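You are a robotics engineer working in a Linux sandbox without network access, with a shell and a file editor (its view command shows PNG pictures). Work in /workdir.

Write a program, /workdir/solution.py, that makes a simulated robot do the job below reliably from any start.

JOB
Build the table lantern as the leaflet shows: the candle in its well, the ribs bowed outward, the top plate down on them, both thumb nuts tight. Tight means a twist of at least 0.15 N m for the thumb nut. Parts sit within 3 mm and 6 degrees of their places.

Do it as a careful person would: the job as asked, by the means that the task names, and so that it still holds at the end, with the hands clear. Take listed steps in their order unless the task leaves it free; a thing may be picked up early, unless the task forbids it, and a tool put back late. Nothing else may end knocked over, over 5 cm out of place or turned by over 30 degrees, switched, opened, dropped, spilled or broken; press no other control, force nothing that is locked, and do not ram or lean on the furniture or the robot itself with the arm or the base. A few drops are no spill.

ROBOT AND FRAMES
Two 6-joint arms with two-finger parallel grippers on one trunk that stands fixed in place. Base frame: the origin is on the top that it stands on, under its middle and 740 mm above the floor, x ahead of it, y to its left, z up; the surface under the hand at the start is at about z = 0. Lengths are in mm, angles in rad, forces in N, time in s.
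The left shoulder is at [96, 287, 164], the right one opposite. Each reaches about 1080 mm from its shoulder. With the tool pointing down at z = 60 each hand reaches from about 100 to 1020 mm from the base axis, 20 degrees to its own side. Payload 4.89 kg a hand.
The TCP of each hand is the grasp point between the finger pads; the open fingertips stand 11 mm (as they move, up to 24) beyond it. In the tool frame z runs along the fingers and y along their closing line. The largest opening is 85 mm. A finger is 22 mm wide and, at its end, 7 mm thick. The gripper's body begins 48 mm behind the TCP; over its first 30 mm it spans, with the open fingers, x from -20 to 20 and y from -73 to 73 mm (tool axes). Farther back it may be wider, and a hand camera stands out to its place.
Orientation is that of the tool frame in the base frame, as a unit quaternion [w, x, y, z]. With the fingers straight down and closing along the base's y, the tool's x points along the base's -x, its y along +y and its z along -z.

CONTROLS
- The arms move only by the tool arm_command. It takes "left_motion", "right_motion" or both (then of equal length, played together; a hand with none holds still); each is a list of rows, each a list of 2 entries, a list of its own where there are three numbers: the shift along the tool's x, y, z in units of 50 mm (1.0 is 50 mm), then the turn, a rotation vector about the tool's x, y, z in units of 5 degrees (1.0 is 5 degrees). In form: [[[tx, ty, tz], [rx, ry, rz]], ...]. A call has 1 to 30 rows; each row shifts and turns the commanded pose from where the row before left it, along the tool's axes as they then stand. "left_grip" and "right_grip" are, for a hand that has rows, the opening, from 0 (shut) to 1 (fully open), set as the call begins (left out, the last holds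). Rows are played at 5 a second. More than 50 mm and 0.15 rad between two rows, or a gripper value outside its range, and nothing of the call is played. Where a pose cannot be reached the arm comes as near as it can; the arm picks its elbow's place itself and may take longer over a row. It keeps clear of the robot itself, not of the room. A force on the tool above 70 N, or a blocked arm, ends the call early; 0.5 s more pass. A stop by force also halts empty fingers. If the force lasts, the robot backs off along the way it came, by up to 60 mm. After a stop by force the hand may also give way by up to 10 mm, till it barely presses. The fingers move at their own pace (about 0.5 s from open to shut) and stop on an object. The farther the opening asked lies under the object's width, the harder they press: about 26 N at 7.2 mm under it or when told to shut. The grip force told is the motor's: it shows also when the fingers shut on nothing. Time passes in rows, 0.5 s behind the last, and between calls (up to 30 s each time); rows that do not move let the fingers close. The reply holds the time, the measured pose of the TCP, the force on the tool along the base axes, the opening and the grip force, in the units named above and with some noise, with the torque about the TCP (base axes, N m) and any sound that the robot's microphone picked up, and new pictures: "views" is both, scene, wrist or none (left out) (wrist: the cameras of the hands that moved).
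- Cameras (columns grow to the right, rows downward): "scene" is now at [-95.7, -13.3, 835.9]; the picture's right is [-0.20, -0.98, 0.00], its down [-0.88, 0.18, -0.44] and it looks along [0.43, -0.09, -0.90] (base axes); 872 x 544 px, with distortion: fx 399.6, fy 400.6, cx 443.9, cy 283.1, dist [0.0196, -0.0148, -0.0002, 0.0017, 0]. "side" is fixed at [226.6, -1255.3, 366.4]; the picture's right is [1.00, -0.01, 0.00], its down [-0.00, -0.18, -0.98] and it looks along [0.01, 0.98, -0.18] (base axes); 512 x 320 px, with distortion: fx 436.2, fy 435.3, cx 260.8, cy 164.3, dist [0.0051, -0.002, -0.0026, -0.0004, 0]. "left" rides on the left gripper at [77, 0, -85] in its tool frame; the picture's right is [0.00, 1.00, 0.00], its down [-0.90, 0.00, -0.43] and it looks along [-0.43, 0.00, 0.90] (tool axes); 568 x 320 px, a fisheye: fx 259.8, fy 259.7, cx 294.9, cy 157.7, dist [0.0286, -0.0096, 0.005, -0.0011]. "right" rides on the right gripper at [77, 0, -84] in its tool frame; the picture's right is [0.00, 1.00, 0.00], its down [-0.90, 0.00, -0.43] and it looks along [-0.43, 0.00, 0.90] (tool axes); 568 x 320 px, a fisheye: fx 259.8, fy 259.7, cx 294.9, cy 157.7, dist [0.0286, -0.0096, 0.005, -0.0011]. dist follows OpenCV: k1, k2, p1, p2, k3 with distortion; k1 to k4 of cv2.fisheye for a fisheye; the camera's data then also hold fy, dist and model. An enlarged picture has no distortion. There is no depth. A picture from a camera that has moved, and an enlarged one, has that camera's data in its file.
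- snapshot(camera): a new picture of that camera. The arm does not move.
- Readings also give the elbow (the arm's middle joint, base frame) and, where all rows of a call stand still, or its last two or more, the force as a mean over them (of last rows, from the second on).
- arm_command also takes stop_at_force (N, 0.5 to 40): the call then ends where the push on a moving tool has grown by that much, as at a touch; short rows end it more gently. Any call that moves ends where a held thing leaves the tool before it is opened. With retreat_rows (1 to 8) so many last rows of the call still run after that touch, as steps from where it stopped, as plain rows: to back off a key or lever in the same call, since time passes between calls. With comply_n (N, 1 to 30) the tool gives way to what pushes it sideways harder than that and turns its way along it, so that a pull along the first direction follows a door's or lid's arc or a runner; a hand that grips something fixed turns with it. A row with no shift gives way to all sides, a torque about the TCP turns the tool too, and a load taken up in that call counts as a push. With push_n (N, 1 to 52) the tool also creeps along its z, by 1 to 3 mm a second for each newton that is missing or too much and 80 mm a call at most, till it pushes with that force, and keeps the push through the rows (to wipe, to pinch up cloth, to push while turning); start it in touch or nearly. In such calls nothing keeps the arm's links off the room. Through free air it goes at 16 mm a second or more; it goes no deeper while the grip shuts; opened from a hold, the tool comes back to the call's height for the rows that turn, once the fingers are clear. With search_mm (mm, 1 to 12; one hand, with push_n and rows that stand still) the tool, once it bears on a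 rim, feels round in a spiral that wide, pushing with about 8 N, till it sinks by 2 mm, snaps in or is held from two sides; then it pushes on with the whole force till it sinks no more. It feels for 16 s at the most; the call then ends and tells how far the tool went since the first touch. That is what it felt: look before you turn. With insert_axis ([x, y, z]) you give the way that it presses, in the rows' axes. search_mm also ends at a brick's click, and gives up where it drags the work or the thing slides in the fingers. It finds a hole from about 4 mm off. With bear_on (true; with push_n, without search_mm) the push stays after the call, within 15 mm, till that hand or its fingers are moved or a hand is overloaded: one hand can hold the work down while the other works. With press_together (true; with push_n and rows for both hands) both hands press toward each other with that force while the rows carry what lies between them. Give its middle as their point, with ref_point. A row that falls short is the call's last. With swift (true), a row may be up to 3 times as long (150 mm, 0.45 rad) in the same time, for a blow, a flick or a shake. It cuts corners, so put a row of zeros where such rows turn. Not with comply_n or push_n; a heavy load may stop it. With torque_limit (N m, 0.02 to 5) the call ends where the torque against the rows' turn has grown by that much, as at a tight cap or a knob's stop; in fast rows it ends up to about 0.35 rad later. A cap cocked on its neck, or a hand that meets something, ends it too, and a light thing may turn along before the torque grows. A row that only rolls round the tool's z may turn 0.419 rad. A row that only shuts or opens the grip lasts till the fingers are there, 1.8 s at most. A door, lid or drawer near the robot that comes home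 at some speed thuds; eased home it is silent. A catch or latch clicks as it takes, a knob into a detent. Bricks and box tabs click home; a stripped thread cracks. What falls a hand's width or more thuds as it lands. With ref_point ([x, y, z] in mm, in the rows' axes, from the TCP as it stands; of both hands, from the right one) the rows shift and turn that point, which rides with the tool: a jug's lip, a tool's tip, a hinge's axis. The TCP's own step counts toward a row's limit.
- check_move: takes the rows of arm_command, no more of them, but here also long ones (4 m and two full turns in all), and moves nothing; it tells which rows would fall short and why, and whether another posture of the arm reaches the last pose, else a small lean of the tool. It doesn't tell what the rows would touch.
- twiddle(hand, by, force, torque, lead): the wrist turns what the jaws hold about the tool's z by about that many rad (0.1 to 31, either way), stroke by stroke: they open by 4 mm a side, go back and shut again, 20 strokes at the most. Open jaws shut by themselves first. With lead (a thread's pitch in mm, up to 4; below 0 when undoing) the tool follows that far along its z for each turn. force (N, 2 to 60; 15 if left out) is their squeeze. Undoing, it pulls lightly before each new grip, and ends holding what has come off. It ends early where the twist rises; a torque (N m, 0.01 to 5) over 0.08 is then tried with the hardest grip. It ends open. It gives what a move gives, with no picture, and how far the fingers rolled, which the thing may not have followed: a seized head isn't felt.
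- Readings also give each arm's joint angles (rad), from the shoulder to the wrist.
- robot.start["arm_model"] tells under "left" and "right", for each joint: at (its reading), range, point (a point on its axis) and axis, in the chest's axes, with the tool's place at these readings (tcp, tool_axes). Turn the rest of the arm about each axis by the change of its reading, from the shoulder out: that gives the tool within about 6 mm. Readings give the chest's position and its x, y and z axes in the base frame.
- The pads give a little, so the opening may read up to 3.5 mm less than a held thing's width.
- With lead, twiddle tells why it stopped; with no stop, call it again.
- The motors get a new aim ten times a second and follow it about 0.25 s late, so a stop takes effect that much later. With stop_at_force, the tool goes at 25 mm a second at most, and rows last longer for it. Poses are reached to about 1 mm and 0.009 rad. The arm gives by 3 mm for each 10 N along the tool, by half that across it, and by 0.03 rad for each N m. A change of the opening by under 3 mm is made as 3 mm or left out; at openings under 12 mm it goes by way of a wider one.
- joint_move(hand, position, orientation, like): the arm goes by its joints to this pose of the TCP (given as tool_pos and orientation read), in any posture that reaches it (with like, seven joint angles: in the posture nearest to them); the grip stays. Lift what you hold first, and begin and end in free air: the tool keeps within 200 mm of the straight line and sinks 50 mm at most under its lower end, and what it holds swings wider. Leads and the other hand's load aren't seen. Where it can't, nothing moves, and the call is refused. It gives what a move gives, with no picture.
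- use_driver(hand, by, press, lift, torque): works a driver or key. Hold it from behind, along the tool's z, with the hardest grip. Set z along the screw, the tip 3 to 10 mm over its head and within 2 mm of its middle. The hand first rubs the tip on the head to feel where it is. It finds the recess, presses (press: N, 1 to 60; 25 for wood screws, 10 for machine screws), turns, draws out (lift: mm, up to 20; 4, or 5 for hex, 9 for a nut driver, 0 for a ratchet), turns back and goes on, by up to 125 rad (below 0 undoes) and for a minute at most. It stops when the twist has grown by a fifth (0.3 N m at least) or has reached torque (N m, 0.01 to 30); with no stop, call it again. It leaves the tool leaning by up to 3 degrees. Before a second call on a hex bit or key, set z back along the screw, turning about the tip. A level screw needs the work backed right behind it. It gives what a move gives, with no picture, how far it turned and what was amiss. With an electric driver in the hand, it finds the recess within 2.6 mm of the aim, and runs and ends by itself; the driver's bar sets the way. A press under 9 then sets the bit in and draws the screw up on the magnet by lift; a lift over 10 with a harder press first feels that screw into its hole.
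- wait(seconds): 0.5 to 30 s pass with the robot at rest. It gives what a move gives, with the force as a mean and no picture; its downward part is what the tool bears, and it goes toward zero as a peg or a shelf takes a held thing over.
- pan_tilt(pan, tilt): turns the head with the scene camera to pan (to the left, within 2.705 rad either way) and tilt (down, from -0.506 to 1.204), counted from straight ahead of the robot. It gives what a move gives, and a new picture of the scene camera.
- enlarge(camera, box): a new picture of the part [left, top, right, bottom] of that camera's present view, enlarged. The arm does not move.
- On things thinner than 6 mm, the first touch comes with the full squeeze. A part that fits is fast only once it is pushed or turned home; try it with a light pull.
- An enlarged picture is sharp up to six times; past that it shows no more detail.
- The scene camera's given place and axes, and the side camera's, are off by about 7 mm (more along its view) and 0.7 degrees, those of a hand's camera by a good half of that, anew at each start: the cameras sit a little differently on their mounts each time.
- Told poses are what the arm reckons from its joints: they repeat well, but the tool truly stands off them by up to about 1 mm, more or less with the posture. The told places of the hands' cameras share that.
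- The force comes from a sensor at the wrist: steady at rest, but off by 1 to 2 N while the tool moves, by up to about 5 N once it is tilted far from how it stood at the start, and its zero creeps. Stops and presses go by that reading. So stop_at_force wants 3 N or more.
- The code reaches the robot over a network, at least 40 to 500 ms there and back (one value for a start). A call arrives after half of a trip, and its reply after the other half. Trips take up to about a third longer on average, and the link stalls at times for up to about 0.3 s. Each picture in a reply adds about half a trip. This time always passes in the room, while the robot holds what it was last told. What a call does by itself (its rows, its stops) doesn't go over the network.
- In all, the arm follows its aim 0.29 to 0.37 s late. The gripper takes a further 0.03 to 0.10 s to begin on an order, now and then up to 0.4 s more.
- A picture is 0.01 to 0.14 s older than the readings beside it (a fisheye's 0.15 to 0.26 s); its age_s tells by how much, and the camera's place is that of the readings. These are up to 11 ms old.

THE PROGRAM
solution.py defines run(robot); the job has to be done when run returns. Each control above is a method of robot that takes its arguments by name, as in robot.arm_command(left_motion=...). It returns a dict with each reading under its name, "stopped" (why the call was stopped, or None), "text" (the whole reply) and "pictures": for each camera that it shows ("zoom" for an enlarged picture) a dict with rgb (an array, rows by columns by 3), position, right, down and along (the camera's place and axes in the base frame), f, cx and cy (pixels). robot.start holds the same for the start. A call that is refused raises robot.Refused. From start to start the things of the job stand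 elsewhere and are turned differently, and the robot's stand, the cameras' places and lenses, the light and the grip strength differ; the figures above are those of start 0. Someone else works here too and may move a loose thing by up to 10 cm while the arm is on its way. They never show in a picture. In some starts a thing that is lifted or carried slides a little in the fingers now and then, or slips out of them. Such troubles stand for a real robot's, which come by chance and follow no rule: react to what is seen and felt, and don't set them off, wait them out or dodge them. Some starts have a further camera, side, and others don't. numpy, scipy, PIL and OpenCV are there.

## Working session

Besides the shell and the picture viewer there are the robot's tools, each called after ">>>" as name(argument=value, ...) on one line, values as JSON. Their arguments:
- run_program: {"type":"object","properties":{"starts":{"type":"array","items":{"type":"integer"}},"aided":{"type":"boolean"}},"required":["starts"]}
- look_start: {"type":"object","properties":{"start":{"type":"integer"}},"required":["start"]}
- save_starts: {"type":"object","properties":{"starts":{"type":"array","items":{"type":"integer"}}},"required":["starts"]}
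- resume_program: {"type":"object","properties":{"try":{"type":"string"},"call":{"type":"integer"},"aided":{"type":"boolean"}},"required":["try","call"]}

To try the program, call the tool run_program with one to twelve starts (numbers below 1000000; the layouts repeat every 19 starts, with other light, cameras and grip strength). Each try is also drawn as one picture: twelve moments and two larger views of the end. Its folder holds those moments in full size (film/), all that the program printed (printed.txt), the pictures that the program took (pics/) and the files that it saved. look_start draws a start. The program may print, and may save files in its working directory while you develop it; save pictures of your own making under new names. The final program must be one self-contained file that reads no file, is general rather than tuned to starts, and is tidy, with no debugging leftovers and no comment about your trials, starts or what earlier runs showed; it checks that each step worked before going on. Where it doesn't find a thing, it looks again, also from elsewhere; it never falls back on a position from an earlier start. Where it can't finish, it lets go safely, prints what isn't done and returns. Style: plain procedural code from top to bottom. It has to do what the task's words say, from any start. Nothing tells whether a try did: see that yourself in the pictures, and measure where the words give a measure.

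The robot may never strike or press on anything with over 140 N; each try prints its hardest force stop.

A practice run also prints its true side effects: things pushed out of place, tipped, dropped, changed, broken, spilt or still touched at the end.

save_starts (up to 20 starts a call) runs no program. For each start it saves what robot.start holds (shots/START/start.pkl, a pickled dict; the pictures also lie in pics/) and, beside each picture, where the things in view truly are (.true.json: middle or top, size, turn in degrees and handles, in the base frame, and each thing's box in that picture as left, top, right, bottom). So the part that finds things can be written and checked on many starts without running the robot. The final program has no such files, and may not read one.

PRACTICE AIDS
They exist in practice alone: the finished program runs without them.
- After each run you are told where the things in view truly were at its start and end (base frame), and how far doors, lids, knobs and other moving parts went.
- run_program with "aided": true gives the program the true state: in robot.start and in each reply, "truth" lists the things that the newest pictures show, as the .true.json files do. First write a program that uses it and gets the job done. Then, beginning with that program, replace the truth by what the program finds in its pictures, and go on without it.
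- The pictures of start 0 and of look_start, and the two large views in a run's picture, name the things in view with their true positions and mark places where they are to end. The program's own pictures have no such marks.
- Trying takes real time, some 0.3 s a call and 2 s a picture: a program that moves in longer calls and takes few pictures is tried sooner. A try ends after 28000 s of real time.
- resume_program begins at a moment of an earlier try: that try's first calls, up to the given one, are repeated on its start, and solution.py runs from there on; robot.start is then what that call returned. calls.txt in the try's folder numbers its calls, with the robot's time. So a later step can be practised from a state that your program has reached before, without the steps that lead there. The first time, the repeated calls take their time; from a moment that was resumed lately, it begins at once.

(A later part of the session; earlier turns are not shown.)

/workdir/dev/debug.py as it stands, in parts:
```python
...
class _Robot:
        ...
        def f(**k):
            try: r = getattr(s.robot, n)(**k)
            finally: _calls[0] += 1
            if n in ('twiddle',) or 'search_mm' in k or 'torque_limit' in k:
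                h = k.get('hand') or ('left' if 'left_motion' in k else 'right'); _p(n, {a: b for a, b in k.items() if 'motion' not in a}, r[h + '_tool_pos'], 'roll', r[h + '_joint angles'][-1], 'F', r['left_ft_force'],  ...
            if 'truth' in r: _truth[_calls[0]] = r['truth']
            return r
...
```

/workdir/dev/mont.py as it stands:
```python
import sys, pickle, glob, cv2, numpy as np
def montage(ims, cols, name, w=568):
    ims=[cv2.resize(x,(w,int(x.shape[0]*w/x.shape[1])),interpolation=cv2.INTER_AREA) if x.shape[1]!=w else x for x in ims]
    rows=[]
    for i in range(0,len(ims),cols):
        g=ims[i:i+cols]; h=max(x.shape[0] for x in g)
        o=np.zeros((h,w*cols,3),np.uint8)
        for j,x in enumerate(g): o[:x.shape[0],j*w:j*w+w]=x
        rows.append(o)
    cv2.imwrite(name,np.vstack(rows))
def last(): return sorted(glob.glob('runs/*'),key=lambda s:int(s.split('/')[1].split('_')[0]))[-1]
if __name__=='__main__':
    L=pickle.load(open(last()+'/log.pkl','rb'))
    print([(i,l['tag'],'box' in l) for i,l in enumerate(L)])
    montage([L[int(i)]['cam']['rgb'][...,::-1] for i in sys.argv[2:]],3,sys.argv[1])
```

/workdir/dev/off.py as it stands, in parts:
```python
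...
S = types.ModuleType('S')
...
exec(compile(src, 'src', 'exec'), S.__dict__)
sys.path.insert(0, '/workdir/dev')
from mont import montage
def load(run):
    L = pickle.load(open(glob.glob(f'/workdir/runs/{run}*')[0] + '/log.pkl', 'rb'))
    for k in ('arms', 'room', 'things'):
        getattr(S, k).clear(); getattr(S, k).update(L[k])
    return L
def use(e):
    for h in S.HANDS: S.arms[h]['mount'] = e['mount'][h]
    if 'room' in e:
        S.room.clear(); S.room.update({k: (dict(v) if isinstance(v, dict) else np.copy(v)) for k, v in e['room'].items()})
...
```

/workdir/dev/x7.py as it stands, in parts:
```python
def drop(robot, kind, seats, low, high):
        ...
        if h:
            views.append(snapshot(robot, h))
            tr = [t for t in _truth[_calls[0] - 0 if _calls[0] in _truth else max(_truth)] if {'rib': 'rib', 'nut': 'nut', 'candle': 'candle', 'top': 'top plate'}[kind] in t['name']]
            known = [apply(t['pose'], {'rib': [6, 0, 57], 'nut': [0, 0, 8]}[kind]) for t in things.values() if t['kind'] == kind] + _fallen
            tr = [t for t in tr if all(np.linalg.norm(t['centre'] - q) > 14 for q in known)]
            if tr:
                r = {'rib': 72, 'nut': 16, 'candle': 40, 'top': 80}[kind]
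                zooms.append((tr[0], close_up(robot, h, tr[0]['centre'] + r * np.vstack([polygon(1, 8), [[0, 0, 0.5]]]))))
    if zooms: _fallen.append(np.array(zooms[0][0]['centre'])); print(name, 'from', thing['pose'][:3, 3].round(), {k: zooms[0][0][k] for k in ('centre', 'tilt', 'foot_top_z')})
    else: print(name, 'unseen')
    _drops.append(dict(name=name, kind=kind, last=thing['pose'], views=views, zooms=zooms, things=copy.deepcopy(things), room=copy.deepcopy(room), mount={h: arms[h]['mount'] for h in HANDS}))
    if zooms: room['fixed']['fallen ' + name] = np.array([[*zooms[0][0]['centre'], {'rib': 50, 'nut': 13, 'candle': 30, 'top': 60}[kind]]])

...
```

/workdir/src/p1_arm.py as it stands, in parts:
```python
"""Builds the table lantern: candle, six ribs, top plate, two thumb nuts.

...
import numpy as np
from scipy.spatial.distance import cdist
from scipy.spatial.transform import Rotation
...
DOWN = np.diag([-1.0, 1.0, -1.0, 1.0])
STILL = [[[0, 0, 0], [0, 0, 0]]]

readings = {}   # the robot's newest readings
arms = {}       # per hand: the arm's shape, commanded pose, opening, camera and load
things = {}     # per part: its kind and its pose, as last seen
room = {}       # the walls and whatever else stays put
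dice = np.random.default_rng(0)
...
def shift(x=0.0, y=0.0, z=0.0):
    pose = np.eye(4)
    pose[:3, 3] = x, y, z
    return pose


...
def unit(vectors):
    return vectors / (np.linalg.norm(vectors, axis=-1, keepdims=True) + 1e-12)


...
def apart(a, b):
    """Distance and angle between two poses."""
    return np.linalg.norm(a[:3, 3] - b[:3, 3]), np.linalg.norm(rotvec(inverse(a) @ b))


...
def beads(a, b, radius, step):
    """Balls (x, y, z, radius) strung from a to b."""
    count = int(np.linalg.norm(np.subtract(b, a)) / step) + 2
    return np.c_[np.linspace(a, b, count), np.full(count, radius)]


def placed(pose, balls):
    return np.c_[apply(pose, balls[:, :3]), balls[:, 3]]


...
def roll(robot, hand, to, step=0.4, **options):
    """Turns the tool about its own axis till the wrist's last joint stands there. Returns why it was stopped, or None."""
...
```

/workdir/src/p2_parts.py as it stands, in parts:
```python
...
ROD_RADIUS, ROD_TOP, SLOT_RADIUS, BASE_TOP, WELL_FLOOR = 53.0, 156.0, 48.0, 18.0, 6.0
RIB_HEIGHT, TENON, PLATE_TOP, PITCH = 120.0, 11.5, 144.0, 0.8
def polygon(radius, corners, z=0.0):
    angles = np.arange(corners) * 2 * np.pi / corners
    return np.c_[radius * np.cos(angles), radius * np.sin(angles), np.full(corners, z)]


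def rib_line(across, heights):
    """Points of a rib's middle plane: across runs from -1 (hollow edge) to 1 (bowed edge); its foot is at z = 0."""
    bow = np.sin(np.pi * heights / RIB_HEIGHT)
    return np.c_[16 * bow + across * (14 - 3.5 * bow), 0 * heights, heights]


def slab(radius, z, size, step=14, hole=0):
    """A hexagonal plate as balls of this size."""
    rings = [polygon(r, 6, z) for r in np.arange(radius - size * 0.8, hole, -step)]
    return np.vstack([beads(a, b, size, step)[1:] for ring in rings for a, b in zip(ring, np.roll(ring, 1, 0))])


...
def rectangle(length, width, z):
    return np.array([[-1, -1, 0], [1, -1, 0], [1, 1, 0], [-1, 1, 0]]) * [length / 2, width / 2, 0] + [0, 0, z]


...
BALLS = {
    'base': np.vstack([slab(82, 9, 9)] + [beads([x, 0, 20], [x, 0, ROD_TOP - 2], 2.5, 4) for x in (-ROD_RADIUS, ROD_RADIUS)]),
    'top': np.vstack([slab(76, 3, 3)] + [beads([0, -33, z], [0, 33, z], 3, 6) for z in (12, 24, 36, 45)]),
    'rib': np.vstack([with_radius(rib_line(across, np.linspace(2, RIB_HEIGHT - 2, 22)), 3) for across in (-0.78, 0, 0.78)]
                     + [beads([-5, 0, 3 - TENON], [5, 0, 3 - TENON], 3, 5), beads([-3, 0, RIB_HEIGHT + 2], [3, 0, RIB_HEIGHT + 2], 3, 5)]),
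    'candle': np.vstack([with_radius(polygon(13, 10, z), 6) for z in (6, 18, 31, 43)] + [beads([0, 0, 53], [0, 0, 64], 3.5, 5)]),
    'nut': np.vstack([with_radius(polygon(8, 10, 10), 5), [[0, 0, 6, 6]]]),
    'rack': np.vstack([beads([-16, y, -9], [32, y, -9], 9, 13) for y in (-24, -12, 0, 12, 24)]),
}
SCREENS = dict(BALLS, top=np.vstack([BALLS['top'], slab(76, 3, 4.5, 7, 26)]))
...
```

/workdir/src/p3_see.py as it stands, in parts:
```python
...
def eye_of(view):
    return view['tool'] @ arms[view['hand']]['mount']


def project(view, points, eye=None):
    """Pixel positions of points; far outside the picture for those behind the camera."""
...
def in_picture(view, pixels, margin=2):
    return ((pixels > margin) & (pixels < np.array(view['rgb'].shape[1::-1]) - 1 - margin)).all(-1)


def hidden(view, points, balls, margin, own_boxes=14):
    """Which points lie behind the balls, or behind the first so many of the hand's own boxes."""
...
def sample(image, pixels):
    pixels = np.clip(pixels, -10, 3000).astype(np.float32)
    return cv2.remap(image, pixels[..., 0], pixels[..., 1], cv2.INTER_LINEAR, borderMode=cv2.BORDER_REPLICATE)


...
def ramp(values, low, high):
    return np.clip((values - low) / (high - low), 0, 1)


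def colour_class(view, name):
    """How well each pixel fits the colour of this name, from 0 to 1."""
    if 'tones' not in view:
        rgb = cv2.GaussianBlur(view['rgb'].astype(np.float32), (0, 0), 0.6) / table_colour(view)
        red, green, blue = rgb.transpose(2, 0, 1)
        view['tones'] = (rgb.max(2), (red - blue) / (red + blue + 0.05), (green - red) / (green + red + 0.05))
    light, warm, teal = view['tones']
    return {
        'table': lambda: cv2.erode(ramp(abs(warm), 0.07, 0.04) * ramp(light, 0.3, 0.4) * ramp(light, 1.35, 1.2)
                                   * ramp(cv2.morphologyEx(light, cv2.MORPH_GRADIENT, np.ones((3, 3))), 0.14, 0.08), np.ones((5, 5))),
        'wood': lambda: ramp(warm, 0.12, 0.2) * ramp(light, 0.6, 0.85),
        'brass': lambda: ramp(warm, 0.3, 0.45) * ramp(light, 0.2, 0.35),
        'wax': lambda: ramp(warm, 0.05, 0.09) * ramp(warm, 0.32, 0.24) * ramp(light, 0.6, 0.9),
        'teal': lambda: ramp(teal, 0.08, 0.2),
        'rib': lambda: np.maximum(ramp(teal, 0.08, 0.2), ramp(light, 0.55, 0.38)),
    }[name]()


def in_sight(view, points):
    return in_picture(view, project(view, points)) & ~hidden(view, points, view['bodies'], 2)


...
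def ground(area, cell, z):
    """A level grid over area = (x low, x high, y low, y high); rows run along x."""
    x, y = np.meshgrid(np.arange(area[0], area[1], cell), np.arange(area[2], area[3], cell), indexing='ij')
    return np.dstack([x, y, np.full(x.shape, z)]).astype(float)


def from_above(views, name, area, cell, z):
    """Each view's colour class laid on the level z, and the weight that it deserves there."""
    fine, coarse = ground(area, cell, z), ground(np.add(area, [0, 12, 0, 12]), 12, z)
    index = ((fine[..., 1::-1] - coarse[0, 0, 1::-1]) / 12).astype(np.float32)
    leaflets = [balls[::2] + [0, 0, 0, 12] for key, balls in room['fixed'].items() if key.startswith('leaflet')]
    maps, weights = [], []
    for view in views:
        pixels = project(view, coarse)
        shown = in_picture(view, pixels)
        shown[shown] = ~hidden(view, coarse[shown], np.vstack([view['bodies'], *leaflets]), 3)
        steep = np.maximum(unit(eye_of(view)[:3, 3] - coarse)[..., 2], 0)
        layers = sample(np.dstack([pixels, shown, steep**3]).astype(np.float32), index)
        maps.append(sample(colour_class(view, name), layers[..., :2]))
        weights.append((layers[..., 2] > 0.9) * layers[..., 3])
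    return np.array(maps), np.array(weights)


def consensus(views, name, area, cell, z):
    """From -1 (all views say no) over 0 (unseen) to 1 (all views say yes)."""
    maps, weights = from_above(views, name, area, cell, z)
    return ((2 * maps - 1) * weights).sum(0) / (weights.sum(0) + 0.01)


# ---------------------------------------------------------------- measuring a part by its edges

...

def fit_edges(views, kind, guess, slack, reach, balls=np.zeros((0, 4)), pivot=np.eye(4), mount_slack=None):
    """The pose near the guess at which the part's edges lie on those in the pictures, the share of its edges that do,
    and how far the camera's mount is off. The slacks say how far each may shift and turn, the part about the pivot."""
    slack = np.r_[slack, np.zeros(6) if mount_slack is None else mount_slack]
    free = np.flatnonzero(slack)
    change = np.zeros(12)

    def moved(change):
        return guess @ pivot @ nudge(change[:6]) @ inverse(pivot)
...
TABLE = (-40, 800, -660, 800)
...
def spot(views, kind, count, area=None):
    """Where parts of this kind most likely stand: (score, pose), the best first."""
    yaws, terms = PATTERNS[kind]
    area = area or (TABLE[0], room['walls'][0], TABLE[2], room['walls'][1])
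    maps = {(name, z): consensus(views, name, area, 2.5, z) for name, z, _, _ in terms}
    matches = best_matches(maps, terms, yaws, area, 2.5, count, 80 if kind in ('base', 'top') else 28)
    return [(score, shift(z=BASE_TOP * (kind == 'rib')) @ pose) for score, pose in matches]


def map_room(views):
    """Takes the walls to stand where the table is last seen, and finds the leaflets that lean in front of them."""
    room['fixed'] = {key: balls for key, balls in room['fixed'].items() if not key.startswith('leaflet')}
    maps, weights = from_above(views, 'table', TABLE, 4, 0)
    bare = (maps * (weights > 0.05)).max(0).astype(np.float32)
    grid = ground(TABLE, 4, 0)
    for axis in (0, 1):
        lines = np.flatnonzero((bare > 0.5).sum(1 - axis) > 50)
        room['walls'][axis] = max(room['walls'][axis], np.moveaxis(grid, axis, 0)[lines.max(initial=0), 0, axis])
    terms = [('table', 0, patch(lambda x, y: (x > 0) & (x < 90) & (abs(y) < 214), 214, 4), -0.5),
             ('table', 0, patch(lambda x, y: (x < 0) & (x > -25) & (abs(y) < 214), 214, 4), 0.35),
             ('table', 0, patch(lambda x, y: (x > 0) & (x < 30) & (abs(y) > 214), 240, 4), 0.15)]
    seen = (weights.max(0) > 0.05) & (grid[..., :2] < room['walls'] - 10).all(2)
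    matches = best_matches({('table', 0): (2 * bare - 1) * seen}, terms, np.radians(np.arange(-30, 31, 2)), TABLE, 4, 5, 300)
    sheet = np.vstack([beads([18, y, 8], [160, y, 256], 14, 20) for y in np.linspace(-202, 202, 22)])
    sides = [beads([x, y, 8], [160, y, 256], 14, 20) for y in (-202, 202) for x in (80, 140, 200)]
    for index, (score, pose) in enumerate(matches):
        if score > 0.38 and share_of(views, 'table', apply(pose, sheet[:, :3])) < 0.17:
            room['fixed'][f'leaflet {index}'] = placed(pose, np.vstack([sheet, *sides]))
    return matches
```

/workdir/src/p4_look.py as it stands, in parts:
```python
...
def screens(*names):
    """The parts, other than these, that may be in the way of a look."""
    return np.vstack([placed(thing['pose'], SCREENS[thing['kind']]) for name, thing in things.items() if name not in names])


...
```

View /workdir/tmp/a.png

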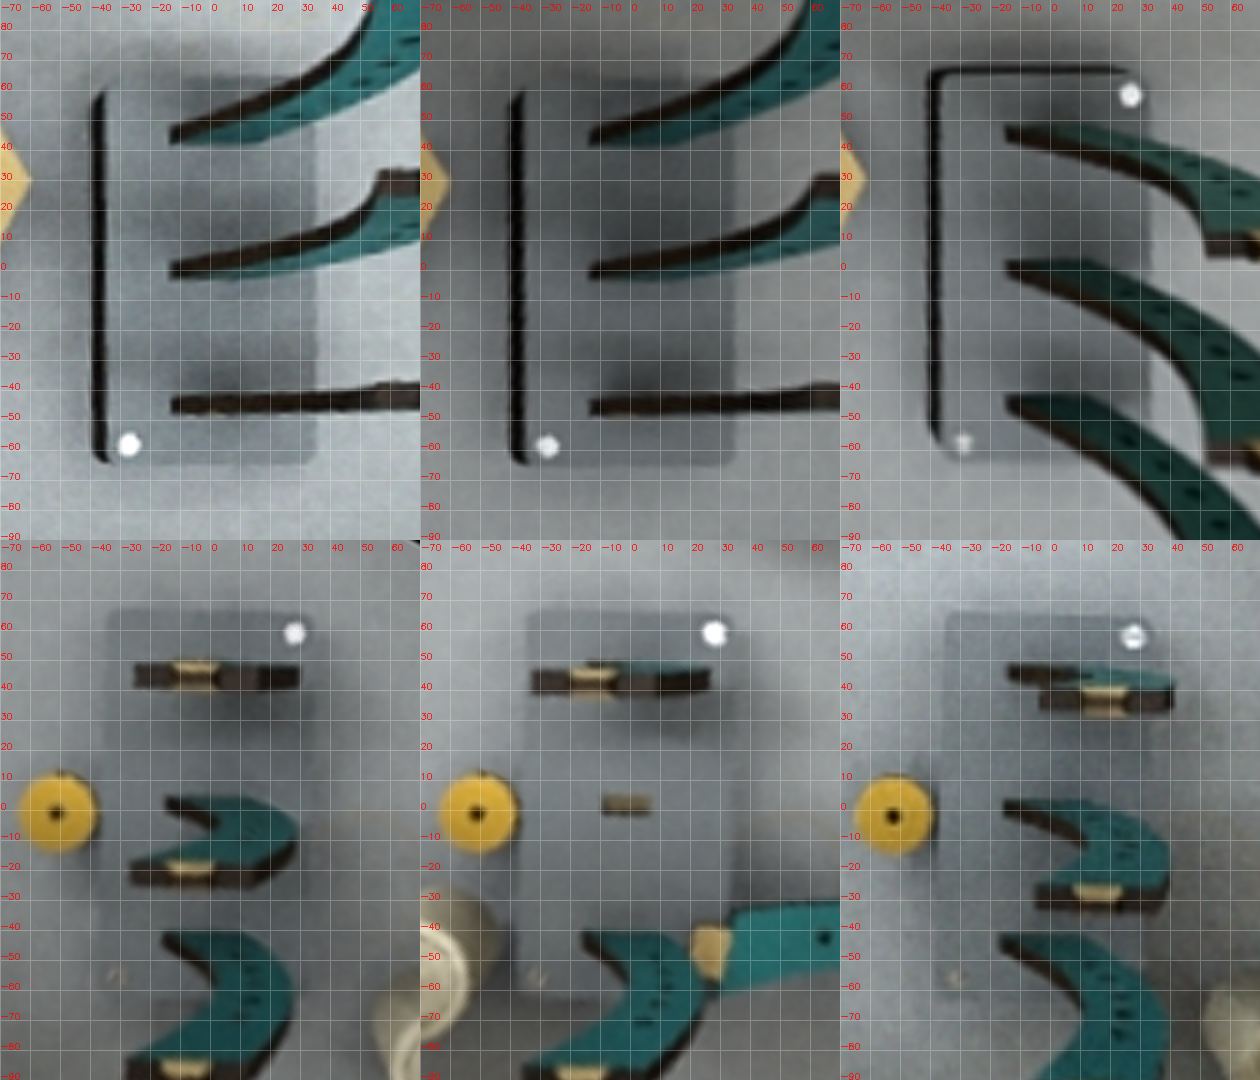

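```bash
cd /workdir && python3 - <<'E'
import re
s=open('src/p2_parts.py').read()
s=s.replace("""    'rack': np.vstack([beads([-16, y, -9], [32, y, -9], 9, 13) for y in (-24, -12, 0, 12, 24)]),
""","""    'rack': np.vstack([beads([-26, y, -9], [26, y, -9], 9, 13) for y in (-11, 0, 11)] + [rim(rectangle(65, 35, -2.5), 2.5)]),
""")
s=s.replace("""    'base': np.vstack([slab(82, 9, 9)] + [beads""","""    'base': np.vstack([slab(80, 9, 9), rim(polygon(79, 6, BASE_TOP - 2.5), 2.5)]
                      + [beads""")
s=s.replace('''def slab(radius, z, size, step=14, hole=0):
    """A hexagonal plate as balls of this size."""
    rings = [polygon(r, 6, z) for r in np.arange(radius - size * 0.8, hole, -step)]
    return np.vstack([beads(a, b, size, step)[1:] for ring in rings for a, b in zip(ring, np.roll(ring, 1, 0))])
''','''def rim(corners, size, step=7):
    """Balls of this size round a polygon."""
    return np.vstack([beads(a, b, size, step)[1:] for a, b in zip(corners, np.roll(corners, 1, 0))])


def slab(radius, z, size, step=14, hole=0):
    """A hexagonal plate as balls of this size."""
    return np.vstack([rim(polygon(r, 6, z), size, step) for r in np.arange(radius - size * 0.8, hole, -step)])
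''')
open('src/p2_parts.py','w').write(s)
E
cat > dev/t8.py <<'E'
import sys; sys.path.insert(0,'/workdir/dev')
from off import *
ims=[]
for st in (113,115,116,117,118,120,122):
    L=load('034_start%d'%st); e=L['spots'][-1]; use(e)
    tr={tuple(t['centre']) for k,v in L['truth'].items() if k<60 for t in v if t['name']=='thumb nut'}
    print(st,tr,len(e['views']))
    row=[]
    for c in sorted(tr)[:2]:
        c=np.array(c)
        vs=sorted([v for v in e['views'] if S.in_sight(v,c[None]).all()],key=lambda v:-S.unit(S.eye_of(v)[:3,3]-c)[2])
        for v in vs[:7]:
            p=S.project(v,c[None])[0]
            im=cv2.getRectSubPix(v['rgb'][...,::-1].copy(),(30,30),tuple(map(float,p))); im=cv2.resize(im,(90,90),interpolation=cv2.INTER_CUBIC)
            cv2.putText(im,'%d'%np.degrees(np.arccos(S.unit(S.eye_of(v)[:3,3]-c)[2])),(0,10),0,0.35,(0,0,255)); row.append(im)
    ims+=row+[np.zeros((90,90,3),np.uint8)]*(14-len(row))
montage(ims,14,'tmp/a.png',90)
E
python3 dev/t8.py
```

```text
113 {(516.0, 233.0, 8.0), (516.0, 233.0, 223.0), (313.0, 249.0, 8.0), (533.0, 270.0, 8.0), (533.0, 270.0, 23.0), (532.0, 270.0, 68.0)} 14
115 {(431.0, 361.0, 8.0), (202.0, 225.0, 8.0)} 23
116 {(490.0, 320.0, 8.0), (505.0, 294.0, 8.0), (310.0, 469.0, 8.0), (491.0, 322.0, 222.0), (490.0, 320.0, 67.0), (490.0, 320.0, 22.0), (496.0, 285.0, 12.0)} 13
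117 {(188.0, 56.0, 8.0), (188.0, 57.0, 8.0), (188.0, 56.0, 68.0), (188.0, 56.0, 22.0), (187.0, 238.0, 8.0), (228.0, -6.0, 8.0), (204.0, 50.0, 85.0)} 14
118 {(245.0, 250.0, 68.0), (245.0, 250.0, 23.0), (222.0, 223.0, 8.0), (234.0, 535.0, 8.0), (222.0, 223.0, 220.0), (245.0, 249.0, 8.0), (245.0, 250.0, 8.0)} 14
120 {(404.0, 446.0, 8.0), (331.0, 245.0, 23.0), (331.0, 245.0, 68.0), (314.0, 218.0, 147.0), (314.0, 219.0, 8.0), (331.0, 245.0, 8.0), (331.0, 246.0, 8.0)} 14
122 {(447.0, 79.0, 68.0), (449.0, 35.0, 8.0), (438.0, 67.0, 89.0), (447.0, 78.0, 8.0), (447.0, 79.0, 8.0), (327.0, 427.0, 8.0), (447.0, 78.0, 23.0)} 14
```

View /workdir/tmp/a.png

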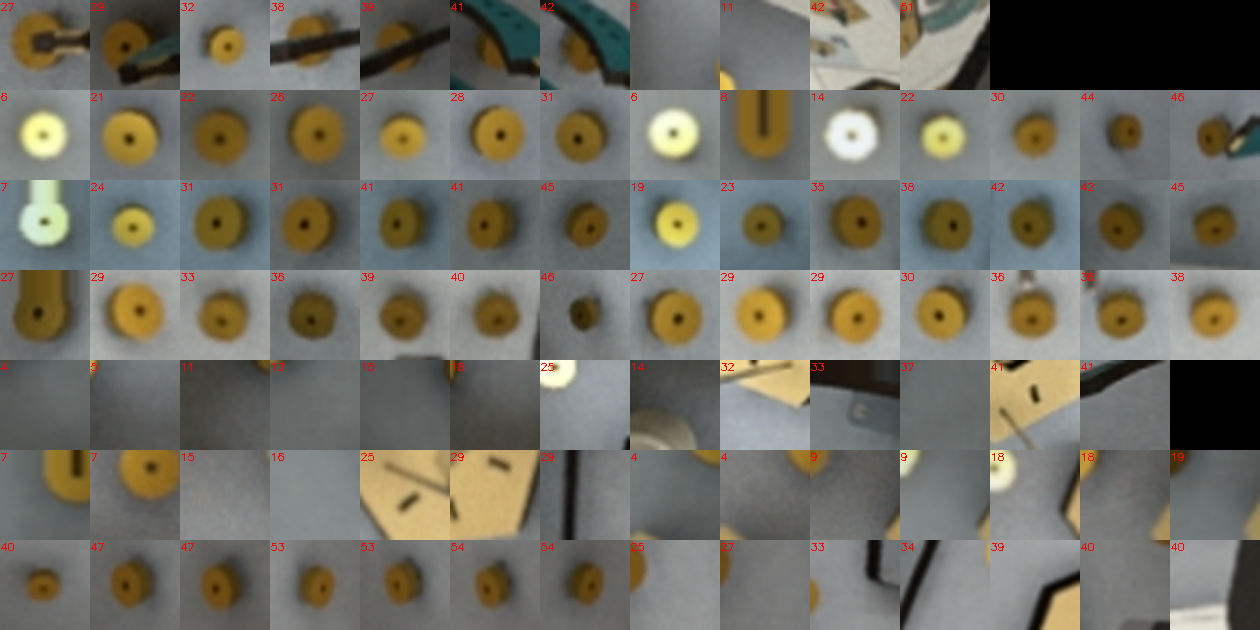

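```bash
cd /workdir && cat > dev/t9.py <<'E'
import sys; sys.path.insert(0,'/workdir/dev')
from off import *
ims=[]
for st in range(113,123):
    try: D=pickle.load(open('runs/034_start%d/drops.pkl'%st,'rb'))
    except Exception: continue
    for i,d in enumerate(D):
        if d['zooms']:
            t,z=d['zooms'][0]
            print(st,i,d['name'],d['last'][:3,3].round(),t['centre'],'tilt',t['tilt'],'yaw',t['yaw'],t['foot_top_z'],len(d['views']),len(d['zooms']))
            if z is not None:
                im=cv2.resize(z['rgb'][...,::-1],(180,180),interpolation=cv2.INTER_AREA); cv2.putText(im,'%d %d'%(st,i),(2,12),0,0.45,(0,0,255)); ims.append(im)
        else: print(st,i,d['name'],d['last'][:3,3].round(),'unseen',len(d['views']))
montage(ims,7,'tmp/a.png',180)
E
python3 dev/t9.py
```

```text
113 0 nut 1 [516. 232. 212.] [516.0, 233.0, 8.0] tilt 0 yaw 45.0 [0.0, 15.0] 4 4
113 1 nut 2 [312. 255. 111.] [444.0, 294.0, 8.0] tilt 0 yaw 151.0 [0.0, 15.0] 4 4
113 2 candle [107. 153. 118.] [87.0, 123.0, 19.0] tilt 90 yaw -33.0 [-5.0, 43.0] 4 4
113 3 rib 2 [244.  74.  99.] [228.0, 324.0, 21.0] tilt 90 yaw 95.0 [0.0, 41.0] 4 4
114 0 nut 2 [225.  49. 138.] [225.0, 48.0, 26.0] tilt 0 yaw -130.0 [18.0, 33.0] 4 4
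114 1 candle [337. 179.  89.] [331.0, 135.0, 19.0] tilt 90 yaw -8.0 [-8.0, 46.0] 4 4
114 2 rib 6 [253.  49.  76.] [290.0, 138.0, 21.0] tilt 90 yaw 179.0 [18.0, 24.0] 4 4
116 0 nut 1 [491. 323. 215.] [505.0, 294.0, 8.0] tilt 0 yaw -94.0 [0.0, 15.0] 4 4
116 1 nut 2 [306. 475. 203.] unseen 3
116 2 candle [333. 188.  69.] unseen 4
116 3 rib 3 [308. 252. 131.] unseen 4
117 0 nut 1 [205.  51.  77.] [228.0, -6.0, 8.0] tilt 180 yaw -135.0 [0.0, 15.0] 4 4
117 1 nut 2 [284. 134. 129.] [171.0, 151.0, 8.0] tilt 180 yaw -159.0 [0.0, 15.0] 4 4
117 2 candle [483. 282. 121.] [508.0, 337.0, 19.0] tilt 90 yaw 156.0 [-6.0, 44.0] 4 4
117 3 rib 2 [331. 197.  86.] [330.0, 312.0, 21.0] tilt 89 yaw 175.0 [-1.0, 42.0] 4 4
118 0 nut 2 [222. 223. 212.] [222.0, 223.0, 8.0] tilt 0 yaw -175.0 [0.0, 15.0] 4 4
118 1 candle [172. 255. 141.] [99.0, 254.0, 19.0] tilt 90 yaw -90.0 [-7.0, 45.0] 4 4
118 2 rib 2 [222. 301. 156.] [218.0, 453.0, 21.0] tilt 87 yaw 91.0 [-4.0, 45.0] 4 4
119 0 nut 1 [338. 180. 229.] [-41.0, 638.0, -727.0] tilt 88 yaw 22.0 [-743.0, -712.0] 4 4
119 1 candle [365. 156. 131.] [366.0, 156.0, 35.0] tilt 0 yaw 113.0 [0.0, 69.0] 4 4
119 2 rib 5 [335. 196. 136.] [368.0, 310.0, 13.0] tilt 98 yaw 168.0 [-1.0, 27.0] 4 4
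120 0 nut 2 [314. 217. 139.] [314.0, 219.0, 8.0] tilt 0 yaw -43.0 [0.0, 15.0] 4 4
120 1 candle [259. 439. 109.] unseen 0
120 2 rib 3 [307. 276. 171.] [323.0, 198.0, 21.0] tilt 87 yaw -154.0 [12.0, 29.0] 4 4
121 0 candle [518. 347.  96.] [473.0, 345.0, 19.0] tilt 90 yaw 85.0 [0.0, 38.0] 4 4
121 1 rib 4 [292. 200. 137.] [311.0, 292.0, 3.0] tilt 90 yaw 140.0 [0.0, 6.0] 4 4
122 0 nut 2 [438.  67.  81.] [449.0, 35.0, 8.0] tilt 180 yaw -72.0 [0.0, 15.0] 4 4
122 1 nut 1 [300. 376.  88.] [301.0, 373.0, 8.0] tilt 0 yaw -133.0 [0.0, 15.0] 4 4
122 2 candle [305. -19. 190.] [226.0, -100.0, 19.0] tilt 90 yaw -140.0 [-5.0, 43.0] 4 4
122 3 rib 4 [319. -86.  81.] [323.0, -137.0, 61.0] tilt 28 yaw -89.0 [-9.0, 131.0] 4 4
```

View /workdir/tmp/a.png

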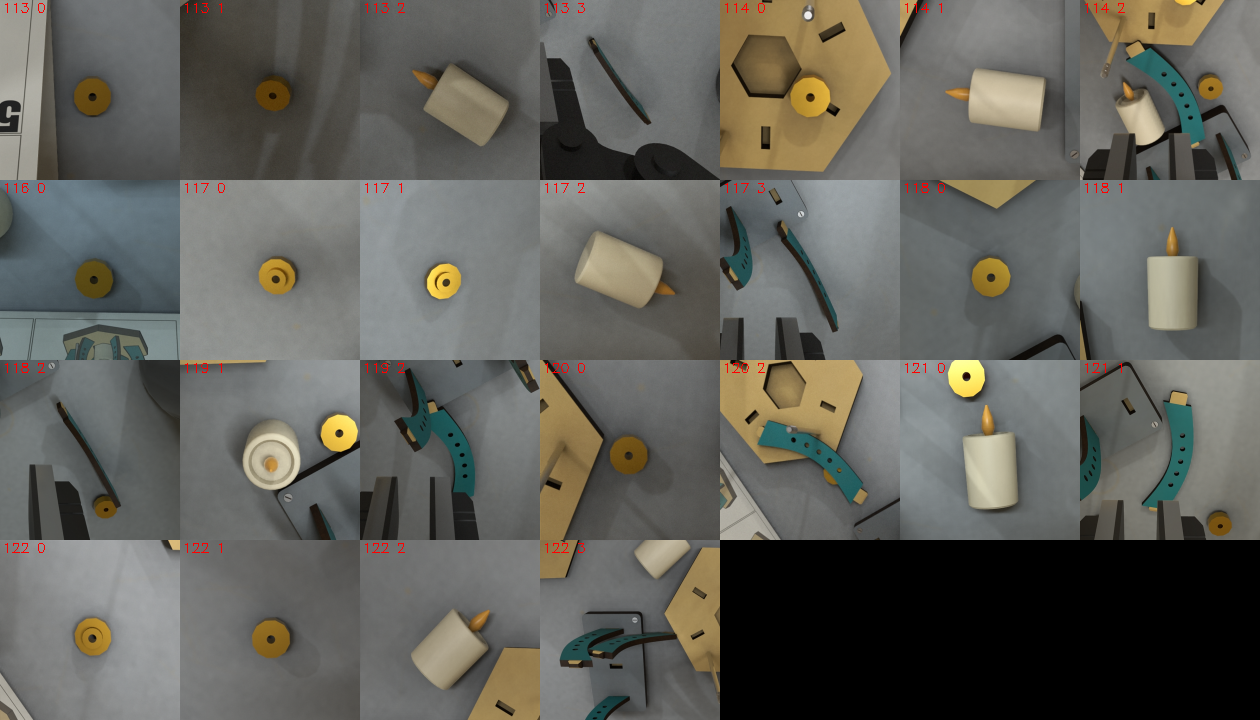

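```bash
cd /workdir && python3 - <<'E'
s=open('src/p3_see.py').read()
s=s.replace("""        'brass': lambda: ramp(warm, 0.3, 0.45) * ramp(light, 0.2, 0.35),
""","""        'brass': lambda: np.maximum(ramp(warm, 0.3, 0.45) * ramp(light, 0.2, 0.35),   # or its glare, when seen square on
                                    ramp(light, 1.45, 1.7) * ramp(teal, -0.04, -0.02)),
""")
s=s.replace('''def from_above(views, name, area, cell, z):
    """Each view's colour class laid on the level z, and the weight that it deserves there."""''','''def from_above(views, name, area, cell, z, balls=NO_BALLS):
    """Each view's colour class laid on the level z, and the weight that it deserves there: none behind the balls."""''')
s=s.replace("np.vstack([view['bodies'], *leaflets]), 3)","np.vstack([view['bodies'], balls, *leaflets]), 3)")
s=s.replace('''def consensus(views, name, area, cell, z):''','''def consensus(views, name, area, cell, z, balls=NO_BALLS):''')
s=s.replace("maps, weights = from_above(views, name, area, cell, z)\n    return ((2","maps, weights = from_above(views, name, area, cell, z, balls)\n    return ((2")
s=s.replace("balls=np.zeros((0, 4)), pivot","balls=NO_BALLS, pivot")
s+='''

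# ---------------------------------------------------------------- finding a part however it lies

RIB_SKIN = np.vstack([rib_line(across, np.linspace(3, RIB_HEIGHT - 3, 12)) + [0, y, 0] for across in (-0.8, 0.8) for y in (-1, 1)])
# Per kind: terms of colour class, the part's points that have it, and weight.
TRAITS = {
    'rib': [('rib', RIB_SKIN, 0.5), ('teal', RIB_SKIN, 0.4), ('wood', rectangle(9, 2, 3 - TENON), 0.1)],
    'candle': [('wax', np.vstack([polygon(17, 10, z) for z in (2, 24, 46)]), 0.8), ('wood', polygon(1, 3, 58), 0.2)],
    'nut': [('brass', np.vstack([polygon(12, 8, 7), polygon(12, 8, 14), polygon(6, 4, 1)]), 1.0)],
    'top': [('wood', rim(polygon(72, 6, 3), 0, 20)[:, :3], 0.85), ('rib', beads([0, -26, 44], [0, 26, 44], 0, 9)[:, :3], 0.15)],
}


def sift(views, kind, area, cell, height, balls):
    """Climbs from many random poses to those at which the part best matches the colours in the pictures,
    rests low and keeps out of the balls. Returns the scores and the poses, the best first."""
    levels = np.arange(0, height, 2 * cell)
    grid = np.array([ground(area, cell, z) for z in levels])
    distance, nearest = cKDTree(balls[:, :3]).query(grid, distance_upper_bound=10)
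    taken = distance < np.append(balls[:, 3], 0)[nearest]
    size, fields = np.ptp(BALLS[kind][:, 0]) + 10, []
    for name, _, _ in TRAITS[kind]:
        field = np.array([consensus(views, name, area, cell, z, balls[::4] + [0, 0, 0, 2]) for z in levels])
        fields.append(np.where(taken, -1, field - 0.6 * ndimage.gaussian_filter(field.clip(0), [0, size / cell, size / cell])))
    middle = TRAITS[kind][0][1].mean(0)
    body = placed(shift(*-middle), BALLS[kind][::3])

    def rate(places, turns):
        """Lifts the poses out of the table, and scores them."""
        lowest = (places[:, 2:] + turns[:, 2] @ body[:, :3].T - body[:, 3]).min(1)
        places[:, 2] -= np.minimum(lowest, 0)
        scores = -np.maximum(lowest, 0)**0.5 / 60
        for field, (_, points, weight) in zip(fields, TRAITS[kind]):
            cells = ((points - middle) @ turns.transpose(0, 2, 1) + places[:, None] - grid[0, 0, 0]) / [cell, cell, 2 * cell]
            scores += weight * ndimage.map_coordinates(field, cells.T[[2, 0, 1]], order=1, cval=-1).mean(0)
        return scores

    odds = np.exp(8 * sum(weight * field for field, (_, _, weight) in zip(fields, TRAITS[kind])) - grid[..., 2] / 80).ravel()
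    places = grid.reshape(-1, 3)[dice.choice(len(odds), 3000, p=odds / odds.sum())]
    turns = Rotation.from_quat(dice.normal(size=(3000, 4))).as_matrix()
    scores = rate(places, turns)
    for step in np.geomspace(1, 0.03, 200):
        steps = step * dice.random((len(places), 1)) * dice.normal(size=(len(places), 6))
        tried = places + steps[:, :3] * size / 2, Rotation.from_rotvec(steps[:, 3:]).as_matrix() @ turns
        new = rate(*tried)
        better = new > scores
        places[better], turns[better], scores[better] = tried[0][better], tried[1][better], new[better]
    poses = np.tile(np.eye(4), (len(places), 1, 1))
    poses[:, :3, :3], poses[:, :3, 3] = turns, places - turns @ middle
    order = np.argsort(-scores)
    return scores[order], poses[order]


def distinct(features, spacing, count):
    """Indices of the first so many rows that lie at least spacing apart."""
    chosen, left = [], np.arange(len(features))
    while len(chosen) < count and len(left):
        chosen.append(left[0])
        left = left[np.linalg.norm(features[left] - features[left[0]], axis=1) > spacing]
    return chosen
'''
open('src/p3_see.py','w').write(s)
s=open('src/p1_arm.py').read()
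s=s.replace("from scipy.spatial.distance import cdist","from scipy import ndimage\nfrom scipy.spatial import cKDTree\nfrom scipy.spatial.distance import cdist")
s=s.replace("STILL = [[[0, 0, 0], [0, 0, 0]]]\n","STILL = [[[0, 0, 0], [0, 0, 0]]]\nNO_BALLS = np.zeros((0, 4))\n")
open('src/p1_arm.py','w').write(s)
E
cat > dev/t10.py <<'E'
import sys; sys.path.insert(0,'/workdir/dev')
from off import *
CEN={'rib':[6,0,57],'nut':[0,0,7.5],'candle':[0,0,34.5],'top':[0,0,24]}
def cases(kinds):
    for st in range(113,123):
        try: D=pickle.load(open('runs/034_start%d/drops.pkl'%st,'rb'))
        except Exception: continue
        load('034_start%d'%st)
        for i,d in enumerate(D):
            if d['kind'] in kinds and len(d['views'])>1:
                use(d); S.things.clear(); S.things.update(d['things'])
                for k in [k for k in S.room['fixed'] if k.startswith('fallen')]: del S.room['fixed'][k]
                for n,t in S.things.items():
                    if t['kind']=='rib': S.room['fixed']['rack '+n[-1]]=S.placed(t['pose'],S.BALLS['rack'])
                yield st,i,d
if __name__=='__main__':
  for st,i,d in cases(sys.argv[1:]):
    t0=time.time(); x,y,_=d['last'][:3,3]; kind=d['kind']
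    area=(max(x-280,-40),min(x+280,S.room['walls'][0]),y-280,min(y+280,S.room['walls'][1]))
    balls=np.vstack([S.screens()]+[b for k,b in S.room['fixed'].items() if k.startswith('rack')])
    sc,po=S.sift(d['views'],kind,area,3,190,balls)
    c=po[:,:3,:3]@CEN[kind]+po[:,:3,3]
    tr=d['zooms'][0][0] if d['zooms'] else None
    print(st,i,kind,tr and (tr['centre'],tr['tilt']),'%.0fs'%(time.time()-t0),*['%.2f(%d %d %d t%d)'%(sc[k],*c[k],np.degrees(np.arccos(po[k,2,2]))) for k in S.distinct(c,35,3)],flush=True)
E
python3 dev/t10.py nut > tmp/o1.txt 2>&1 & python3 dev/t10.py candle rib; wait; cat tmp/o1.txt
```

```text
113 2 candle ([87.0, 123.0, 19.0], 90) 10s 0.88(86 122 18 t91) 0.37(-22 208 169 t89) 0.24(85 134 51 t15)
113 3 rib ([228.0, 324.0, 21.0], 90) 17s 0.60(469 -24 64 t32) 0.47(440 -22 97 t136) 0.45(476 -88 61 t38)
114 1 candle ([331.0, 135.0, 19.0], 90) 9s 0.75(330 133 19 t87) 0.36(531 45 158 t27) 0.34(583 288 154 t72)
114 2 rib ([290.0, 138.0, 21.0], 90) 17s 0.84(289 139 26 t100) 0.63(280 115 50 t139) 0.59(469 -30 64 t32)
116 2 candle None 9s 0.84(396 181 18 t89) 0.47(71 193 166 t88) 0.45(69 159 158 t111)
116 3 rib None 12s 0.64(288 389 22 t98) 0.61(550 131 65 t34) 0.44(547 71 73 t39)
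117 2 candle ([508.0, 337.0, 19.0], 90) 5s 0.69(507 338 18 t91) 0.51(327 136 54 t17) 0.45(357 153 35 t88)
117 3 rib ([330.0, 312.0, 21.0], 89) 12s 0.46(500 -3 64 t30) 0.33(534 -15 57 t55) 0.26(492 5 101 t151)
118 1 candle ([99.0, 254.0, 19.0], 90) 6s 0.81(97 254 18 t90) 0.28(107 254 54 t10) 0.22(-23 284 168 t110)
118 2 rib ([218.0, 453.0, 21.0], 87) 12s 0.61(449 96 62 t36) 0.52(422 108 89 t131) 0.44(401 120 117 t133)
119 1 candle ([366.0, 156.0, 35.0], 0) 6s 0.67(366 156 34 t2) 0.49(553 97 166 t55) 0.34(552 8 160 t54)
119 2 rib ([368.0, 310.0, 13.0], 98) 12s 0.81(365 312 19 t98) 0.60(355 284 47 t46) 0.53(354 252 62 t148)
120 2 rib ([323.0, 198.0, 21.0], 87) 13s 0.81(321 190 27 t98) 0.59(310 205 59 t152) 0.52(326 174 70 t159)
121 0 candle ([473.0, 345.0, 19.0], 90) 5s 0.78(470 344 19 t89) 0.41(660 608 115 t47) 0.38(654 608 150 t1)
121 1 rib ([311.0, 292.0, 3.0], 90) 11s 0.71(308 290 17 t90) 0.63(531 35 62 t35) 0.56(504 41 86 t31)
122 2 candle ([226.0, -100.0, 19.0], 90) 6s 0.75(225 -99 18 t92) 0.50(44 124 130 t84) 0.48(78 119 162 t74)
122 3 rib ([323.0, -137.0, 61.0], 28) 12s 0.66(383 141 92 t41) 0.60(374 131 131 t56) 0.58(343 142 108 t43)
113 0 nut ([516.0, 233.0, 8.0], 0) 6s 0.63(514 234 11 t79) 0.29(322 249 25 t56) 0.09(515 238 47 t97)
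113 1 nut ([444.0, 294.0, 8.0], 0) 5s 0.79(443 292 11 t66) 0.72(515 231 9 t49) 0.63(511 56 102 t124)
114 0 nut ([225.0, 48.0, 26.0], 0) 6s 0.76(467 -202 31 t95) 0.71(444 -190 61 t84) 0.67(423 -177 86 t78)
116 0 nut ([505.0, 294.0, 8.0], 0) 4s 0.58(504 295 11 t84) 0.26(319 466 25 t54) 0.05(602 157 102 t30)
116 1 nut None 3s 0.56(143 228 172 t66) 0.52(380 710 12 t87) 0.44(504 294 8 t39)
117 0 nut ([228.0, -6.0, 8.0], 180) 4s 0.40(184 228 26 t50) 0.00(-10 -209 12 t85) 0.00(392 -182 11 t82)
117 1 nut ([171.0, 151.0, 8.0], 180) 5s 0.75(487 -100 28 t59) 0.71(531 22 63 t95) 0.66(518 -93 80 t98)
118 0 nut ([222.0, 223.0, 8.0], 0) 5s 0.76(438 -2 25 t60) 0.67(471 5 75 t99) 0.67(398 -47 72 t82)
119 0 nut ([-41.0, 638.0, -727.0], 88) 5s 0.28(319 171 28 t78) 0.14(561 64 104 t82) 0.04(586 61 165 t80)
120 0 nut ([314.0, 219.0, 8.0], 0) 5s 0.66(311 217 12 t83) 0.22(400 437 24 t52) 0.12(495 109 95 t33)
122 0 nut ([449.0, 35.0, 8.0], 180) 4s 0.32(447 33 12 t84) 0.19(596 17 97 t33) 0.02(565 -121 43 t67)
122 1 nut ([301.0, 373.0, 8.0], 0) 5s 0.59(302 372 12 t87) 0.37(80 234 129 t89) 0.00(46 232 10 t62)
```

```bash
cd /workdir && python3 - <<'E'
s=open('src/p3_see.py').read()
old=s[s.index('def from_above'):s.index('def consensus')]
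new='''def clear_of(view, balls):
    """A picture that is 0 where the balls show, and 1 elsewhere."""
    mask = np.ones(view['rgb'].shape[:2], np.float32)
    radii = 1.1 * view['f'] * balls[:, 3] / np.linalg.norm(balls[:, :3] - eye_of(view)[:3, 3], axis=1)
    for (column, row), radius in zip(project(view, balls[:, :3]).clip(-9999, 9999), radii):
        cv2.circle(mask, (round(column), round(row)), round(radius + 1), 0, -1)
    return mask


def from_above(views, name, area, cell, levels, balls=NO_BALLS):
    """Each view's colour class laid on the levels, and the weight that it deserves there: none on leaflets and balls."""
    balls = np.vstack([balls] + [sheet + [0, 0, 0, 8] for key, sheet in room['fixed'].items() if key.startswith('leaflet')])
    index = ((ground(area, cell, 0)[..., 1::-1] - [area[2], area[0]]) / 12).astype(np.float32)
    for view in views:
        image, layers = np.dstack([colour_class(view, name), clear_of(view, balls)]), []
        for z in levels:
            coarse = ground(np.add(area, [0, 12, 0, 12]), 12, z)
            pixels = project(view, coarse)
            shown = in_picture(view, pixels)
            shown[shown] = ~hidden(view, coarse[shown], view['bodies'], 3)
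            steep = np.maximum(unit(eye_of(view)[:3, 3] - coarse)[..., 2], 0)
            fine = sample(np.dstack([pixels, shown, steep**3]).astype(np.float32), index)
            layers.append(sample(image, fine[..., :2]))
            layers[-1][..., 1] *= (fine[..., 2] > 0.9) * fine[..., 3]
        yield np.moveaxis(layers, -1, 0)


'''
s=s.replace(old,new)
old=s[s.index('def consensus'):s.index('# ---------------------------------------------------------------- measuring a part')]
new='''def consensus(views, name, area, cell, levels, balls=NO_BALLS):
    """From -1 (all views say no) over 0 (unseen) to 1 (all views say yes)."""
    votes, total = 0, 0.01
    for values, weights in from_above(views, name, area, cell, levels, balls):
        votes, total = votes + (2 * values - 1) * weights, total + weights
    return votes / total


'''
s=s.replace(old,new)
s=s.replace("consensus(views, name, area, 2.5, z) for","consensus(views, name, area, 2.5, [z])[0] for")
s=s.replace("maps, weights = from_above(views, 'table', TABLE, 4, 0)","maps, weights = np.hstack(list(from_above(views, 'table', TABLE, 4, [0])))")
s=s.replace("field = np.array([consensus(views, name, area, cell, z, balls[::4] + [0, 0, 0, 2]) for z in levels])","field = consensus(views, name, area, cell, levels, clutter)")
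s=s.replace("def sift(views, kind, area, cell, height, balls):","def sift(views, name, area, cell, height):")
s=s.replace('''    levels = np.arange(0, height, 2 * cell)
''','''    kind, levels = things[name]['kind'], np.arange(0, height, 2 * cell)
    clutter = screens(name, 'base', 'top')
    balls = np.vstack([screens(name)] + [rack for key, rack in room['fixed'].items() if key.startswith('rack')])
''')
s=s.replace("for name, _, _ in TRAITS[kind]:\n        field = consensus(views, name,","for colour, _, _ in TRAITS[kind]:\n        field = consensus(views, colour,")
open('src/p3_see.py','w').write(s)
s=open('dev/t10.py').read()
s=s.replace("                yield st","                S.things[d['name']]=dict(kind=d['kind'],pose=d['last'])\n                yield st")
s=s.replace("S.sift(d['views'],kind,area,3,190,balls)","S.sift(d['views'],d['name'],area,3,190)")
open('dev/t10.py','w').write(s)
E
python3 dev/t10.py nut > tmp/o1.txt 2>&1 & python3 dev/t10.py rib; wait; cat tmp/o1.txt
```

```text
113 3 rib ([228.0, 324.0, 21.0], 90) 15s 0.06(-8 2 60 t144) 0.00(504 -185 69 t13) 0.00(500 -58 69 t9)
114 2 rib ([290.0, 138.0, 21.0], 90) 14s 0.85(288 138 26 t100) 0.62(279 114 51 t140) 0.42(278 154 56 t148)
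116 3 rib None 13s 0.66(284 395 16 t90) 0.47(287 364 36 t120) 0.44(289 399 51 t140)
117 3 rib ([330.0, 312.0, 21.0], 89) 8s 0.00(587 -62 67 t10) 0.00(543 -67 67 t11) 0.00(591 40 67 t9)
118 2 rib ([218.0, 453.0, 21.0], 87) 8s 0.13(24 415 139 t45) 0.07(11 433 103 t26) 0.06(2 438 69 t8)
119 2 rib ([368.0, 310.0, 13.0], 98) 8s 0.79(365 311 18 t99) 0.62(355 281 50 t139) 0.39(349 260 79 t157)
120 2 rib ([323.0, 198.0, 21.0], 87) 8s 0.81(321 195 25 t82) 0.61(323 179 56 t148) 0.60(308 213 56 t34)
121 1 rib ([311.0, 292.0, 3.0], 90) 8s 0.72(308 289 18 t91) 0.44(330 304 64 t160) 0.42(293 269 44 t132)
122 3 rib ([323.0, -137.0, 61.0], 28) 8s 0.13(323 -131 57 t44) 0.05(322 -166 66 t171) 0.04(67 -325 57 t150)
113 0 nut ([516.0, 233.0, 8.0], 0) 5s 0.73(517 231 12 t90) 0.14(509 216 51 t80) 0.00(576 97 8 t171)
113 1 nut ([444.0, 294.0, 8.0], 0) 4s 0.78(443 292 11 t64) 0.73(516 230 8 t39) 0.49(120 259 172 t52)
114 0 nut ([225.0, 48.0, 26.0], 0) 3s 0.62(223 46 29 t83) 0.00(472 -144 11 t74) 0.00(464 98 9 t47)
116 0 nut ([505.0, 294.0, 8.0], 0) 3s 0.64(507 296 11 t78) 0.06(526 321 110 t104) 0.05(514 299 46 t86)
116 1 nut None 4s 0.56(143 228 172 t67) 0.54(507 293 13 t105) 0.53(380 710 11 t90)
117 0 nut ([228.0, -6.0, 8.0], 180) 4s 0.00(11 -205 13 t103) 0.00(445 290 13 t100) 0.00(472 -162 13 t96)
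117 1 nut ([171.0, 151.0, 8.0], 180) 3s 0.37(230 -3 10 t63) 0.14(174 150 11 t88) 0.00(520 -50 12 t89)
118 0 nut ([222.0, 223.0, 8.0], 0) 3s 0.51(224 222 12 t87) 0.00(429 1 13 t93) 0.00(-2 421 12 t89)
119 0 nut ([-41.0, 638.0, -727.0], 88) 4s 0.00(76 449 13 t92) 0.00(574 146 11 t63) 0.00(518 -81 10 t58)
120 0 nut ([314.0, 219.0, 8.0], 0) 4s 0.66(311 217 12 t82) 0.00(551 95 13 t103) 0.00(545 -37 9 t52)
122 0 nut ([449.0, 35.0, 8.0], 180) 3s 0.33(448 33 12 t83) 0.00(539 -145 12 t81) 0.00(699 101 13 t97)
122 1 nut ([301.0, 373.0, 8.0], 0) 3s 0.59(302 372 12 t87) 0.38(79 234 129 t89) 0.00(548 120 13 t102)
```

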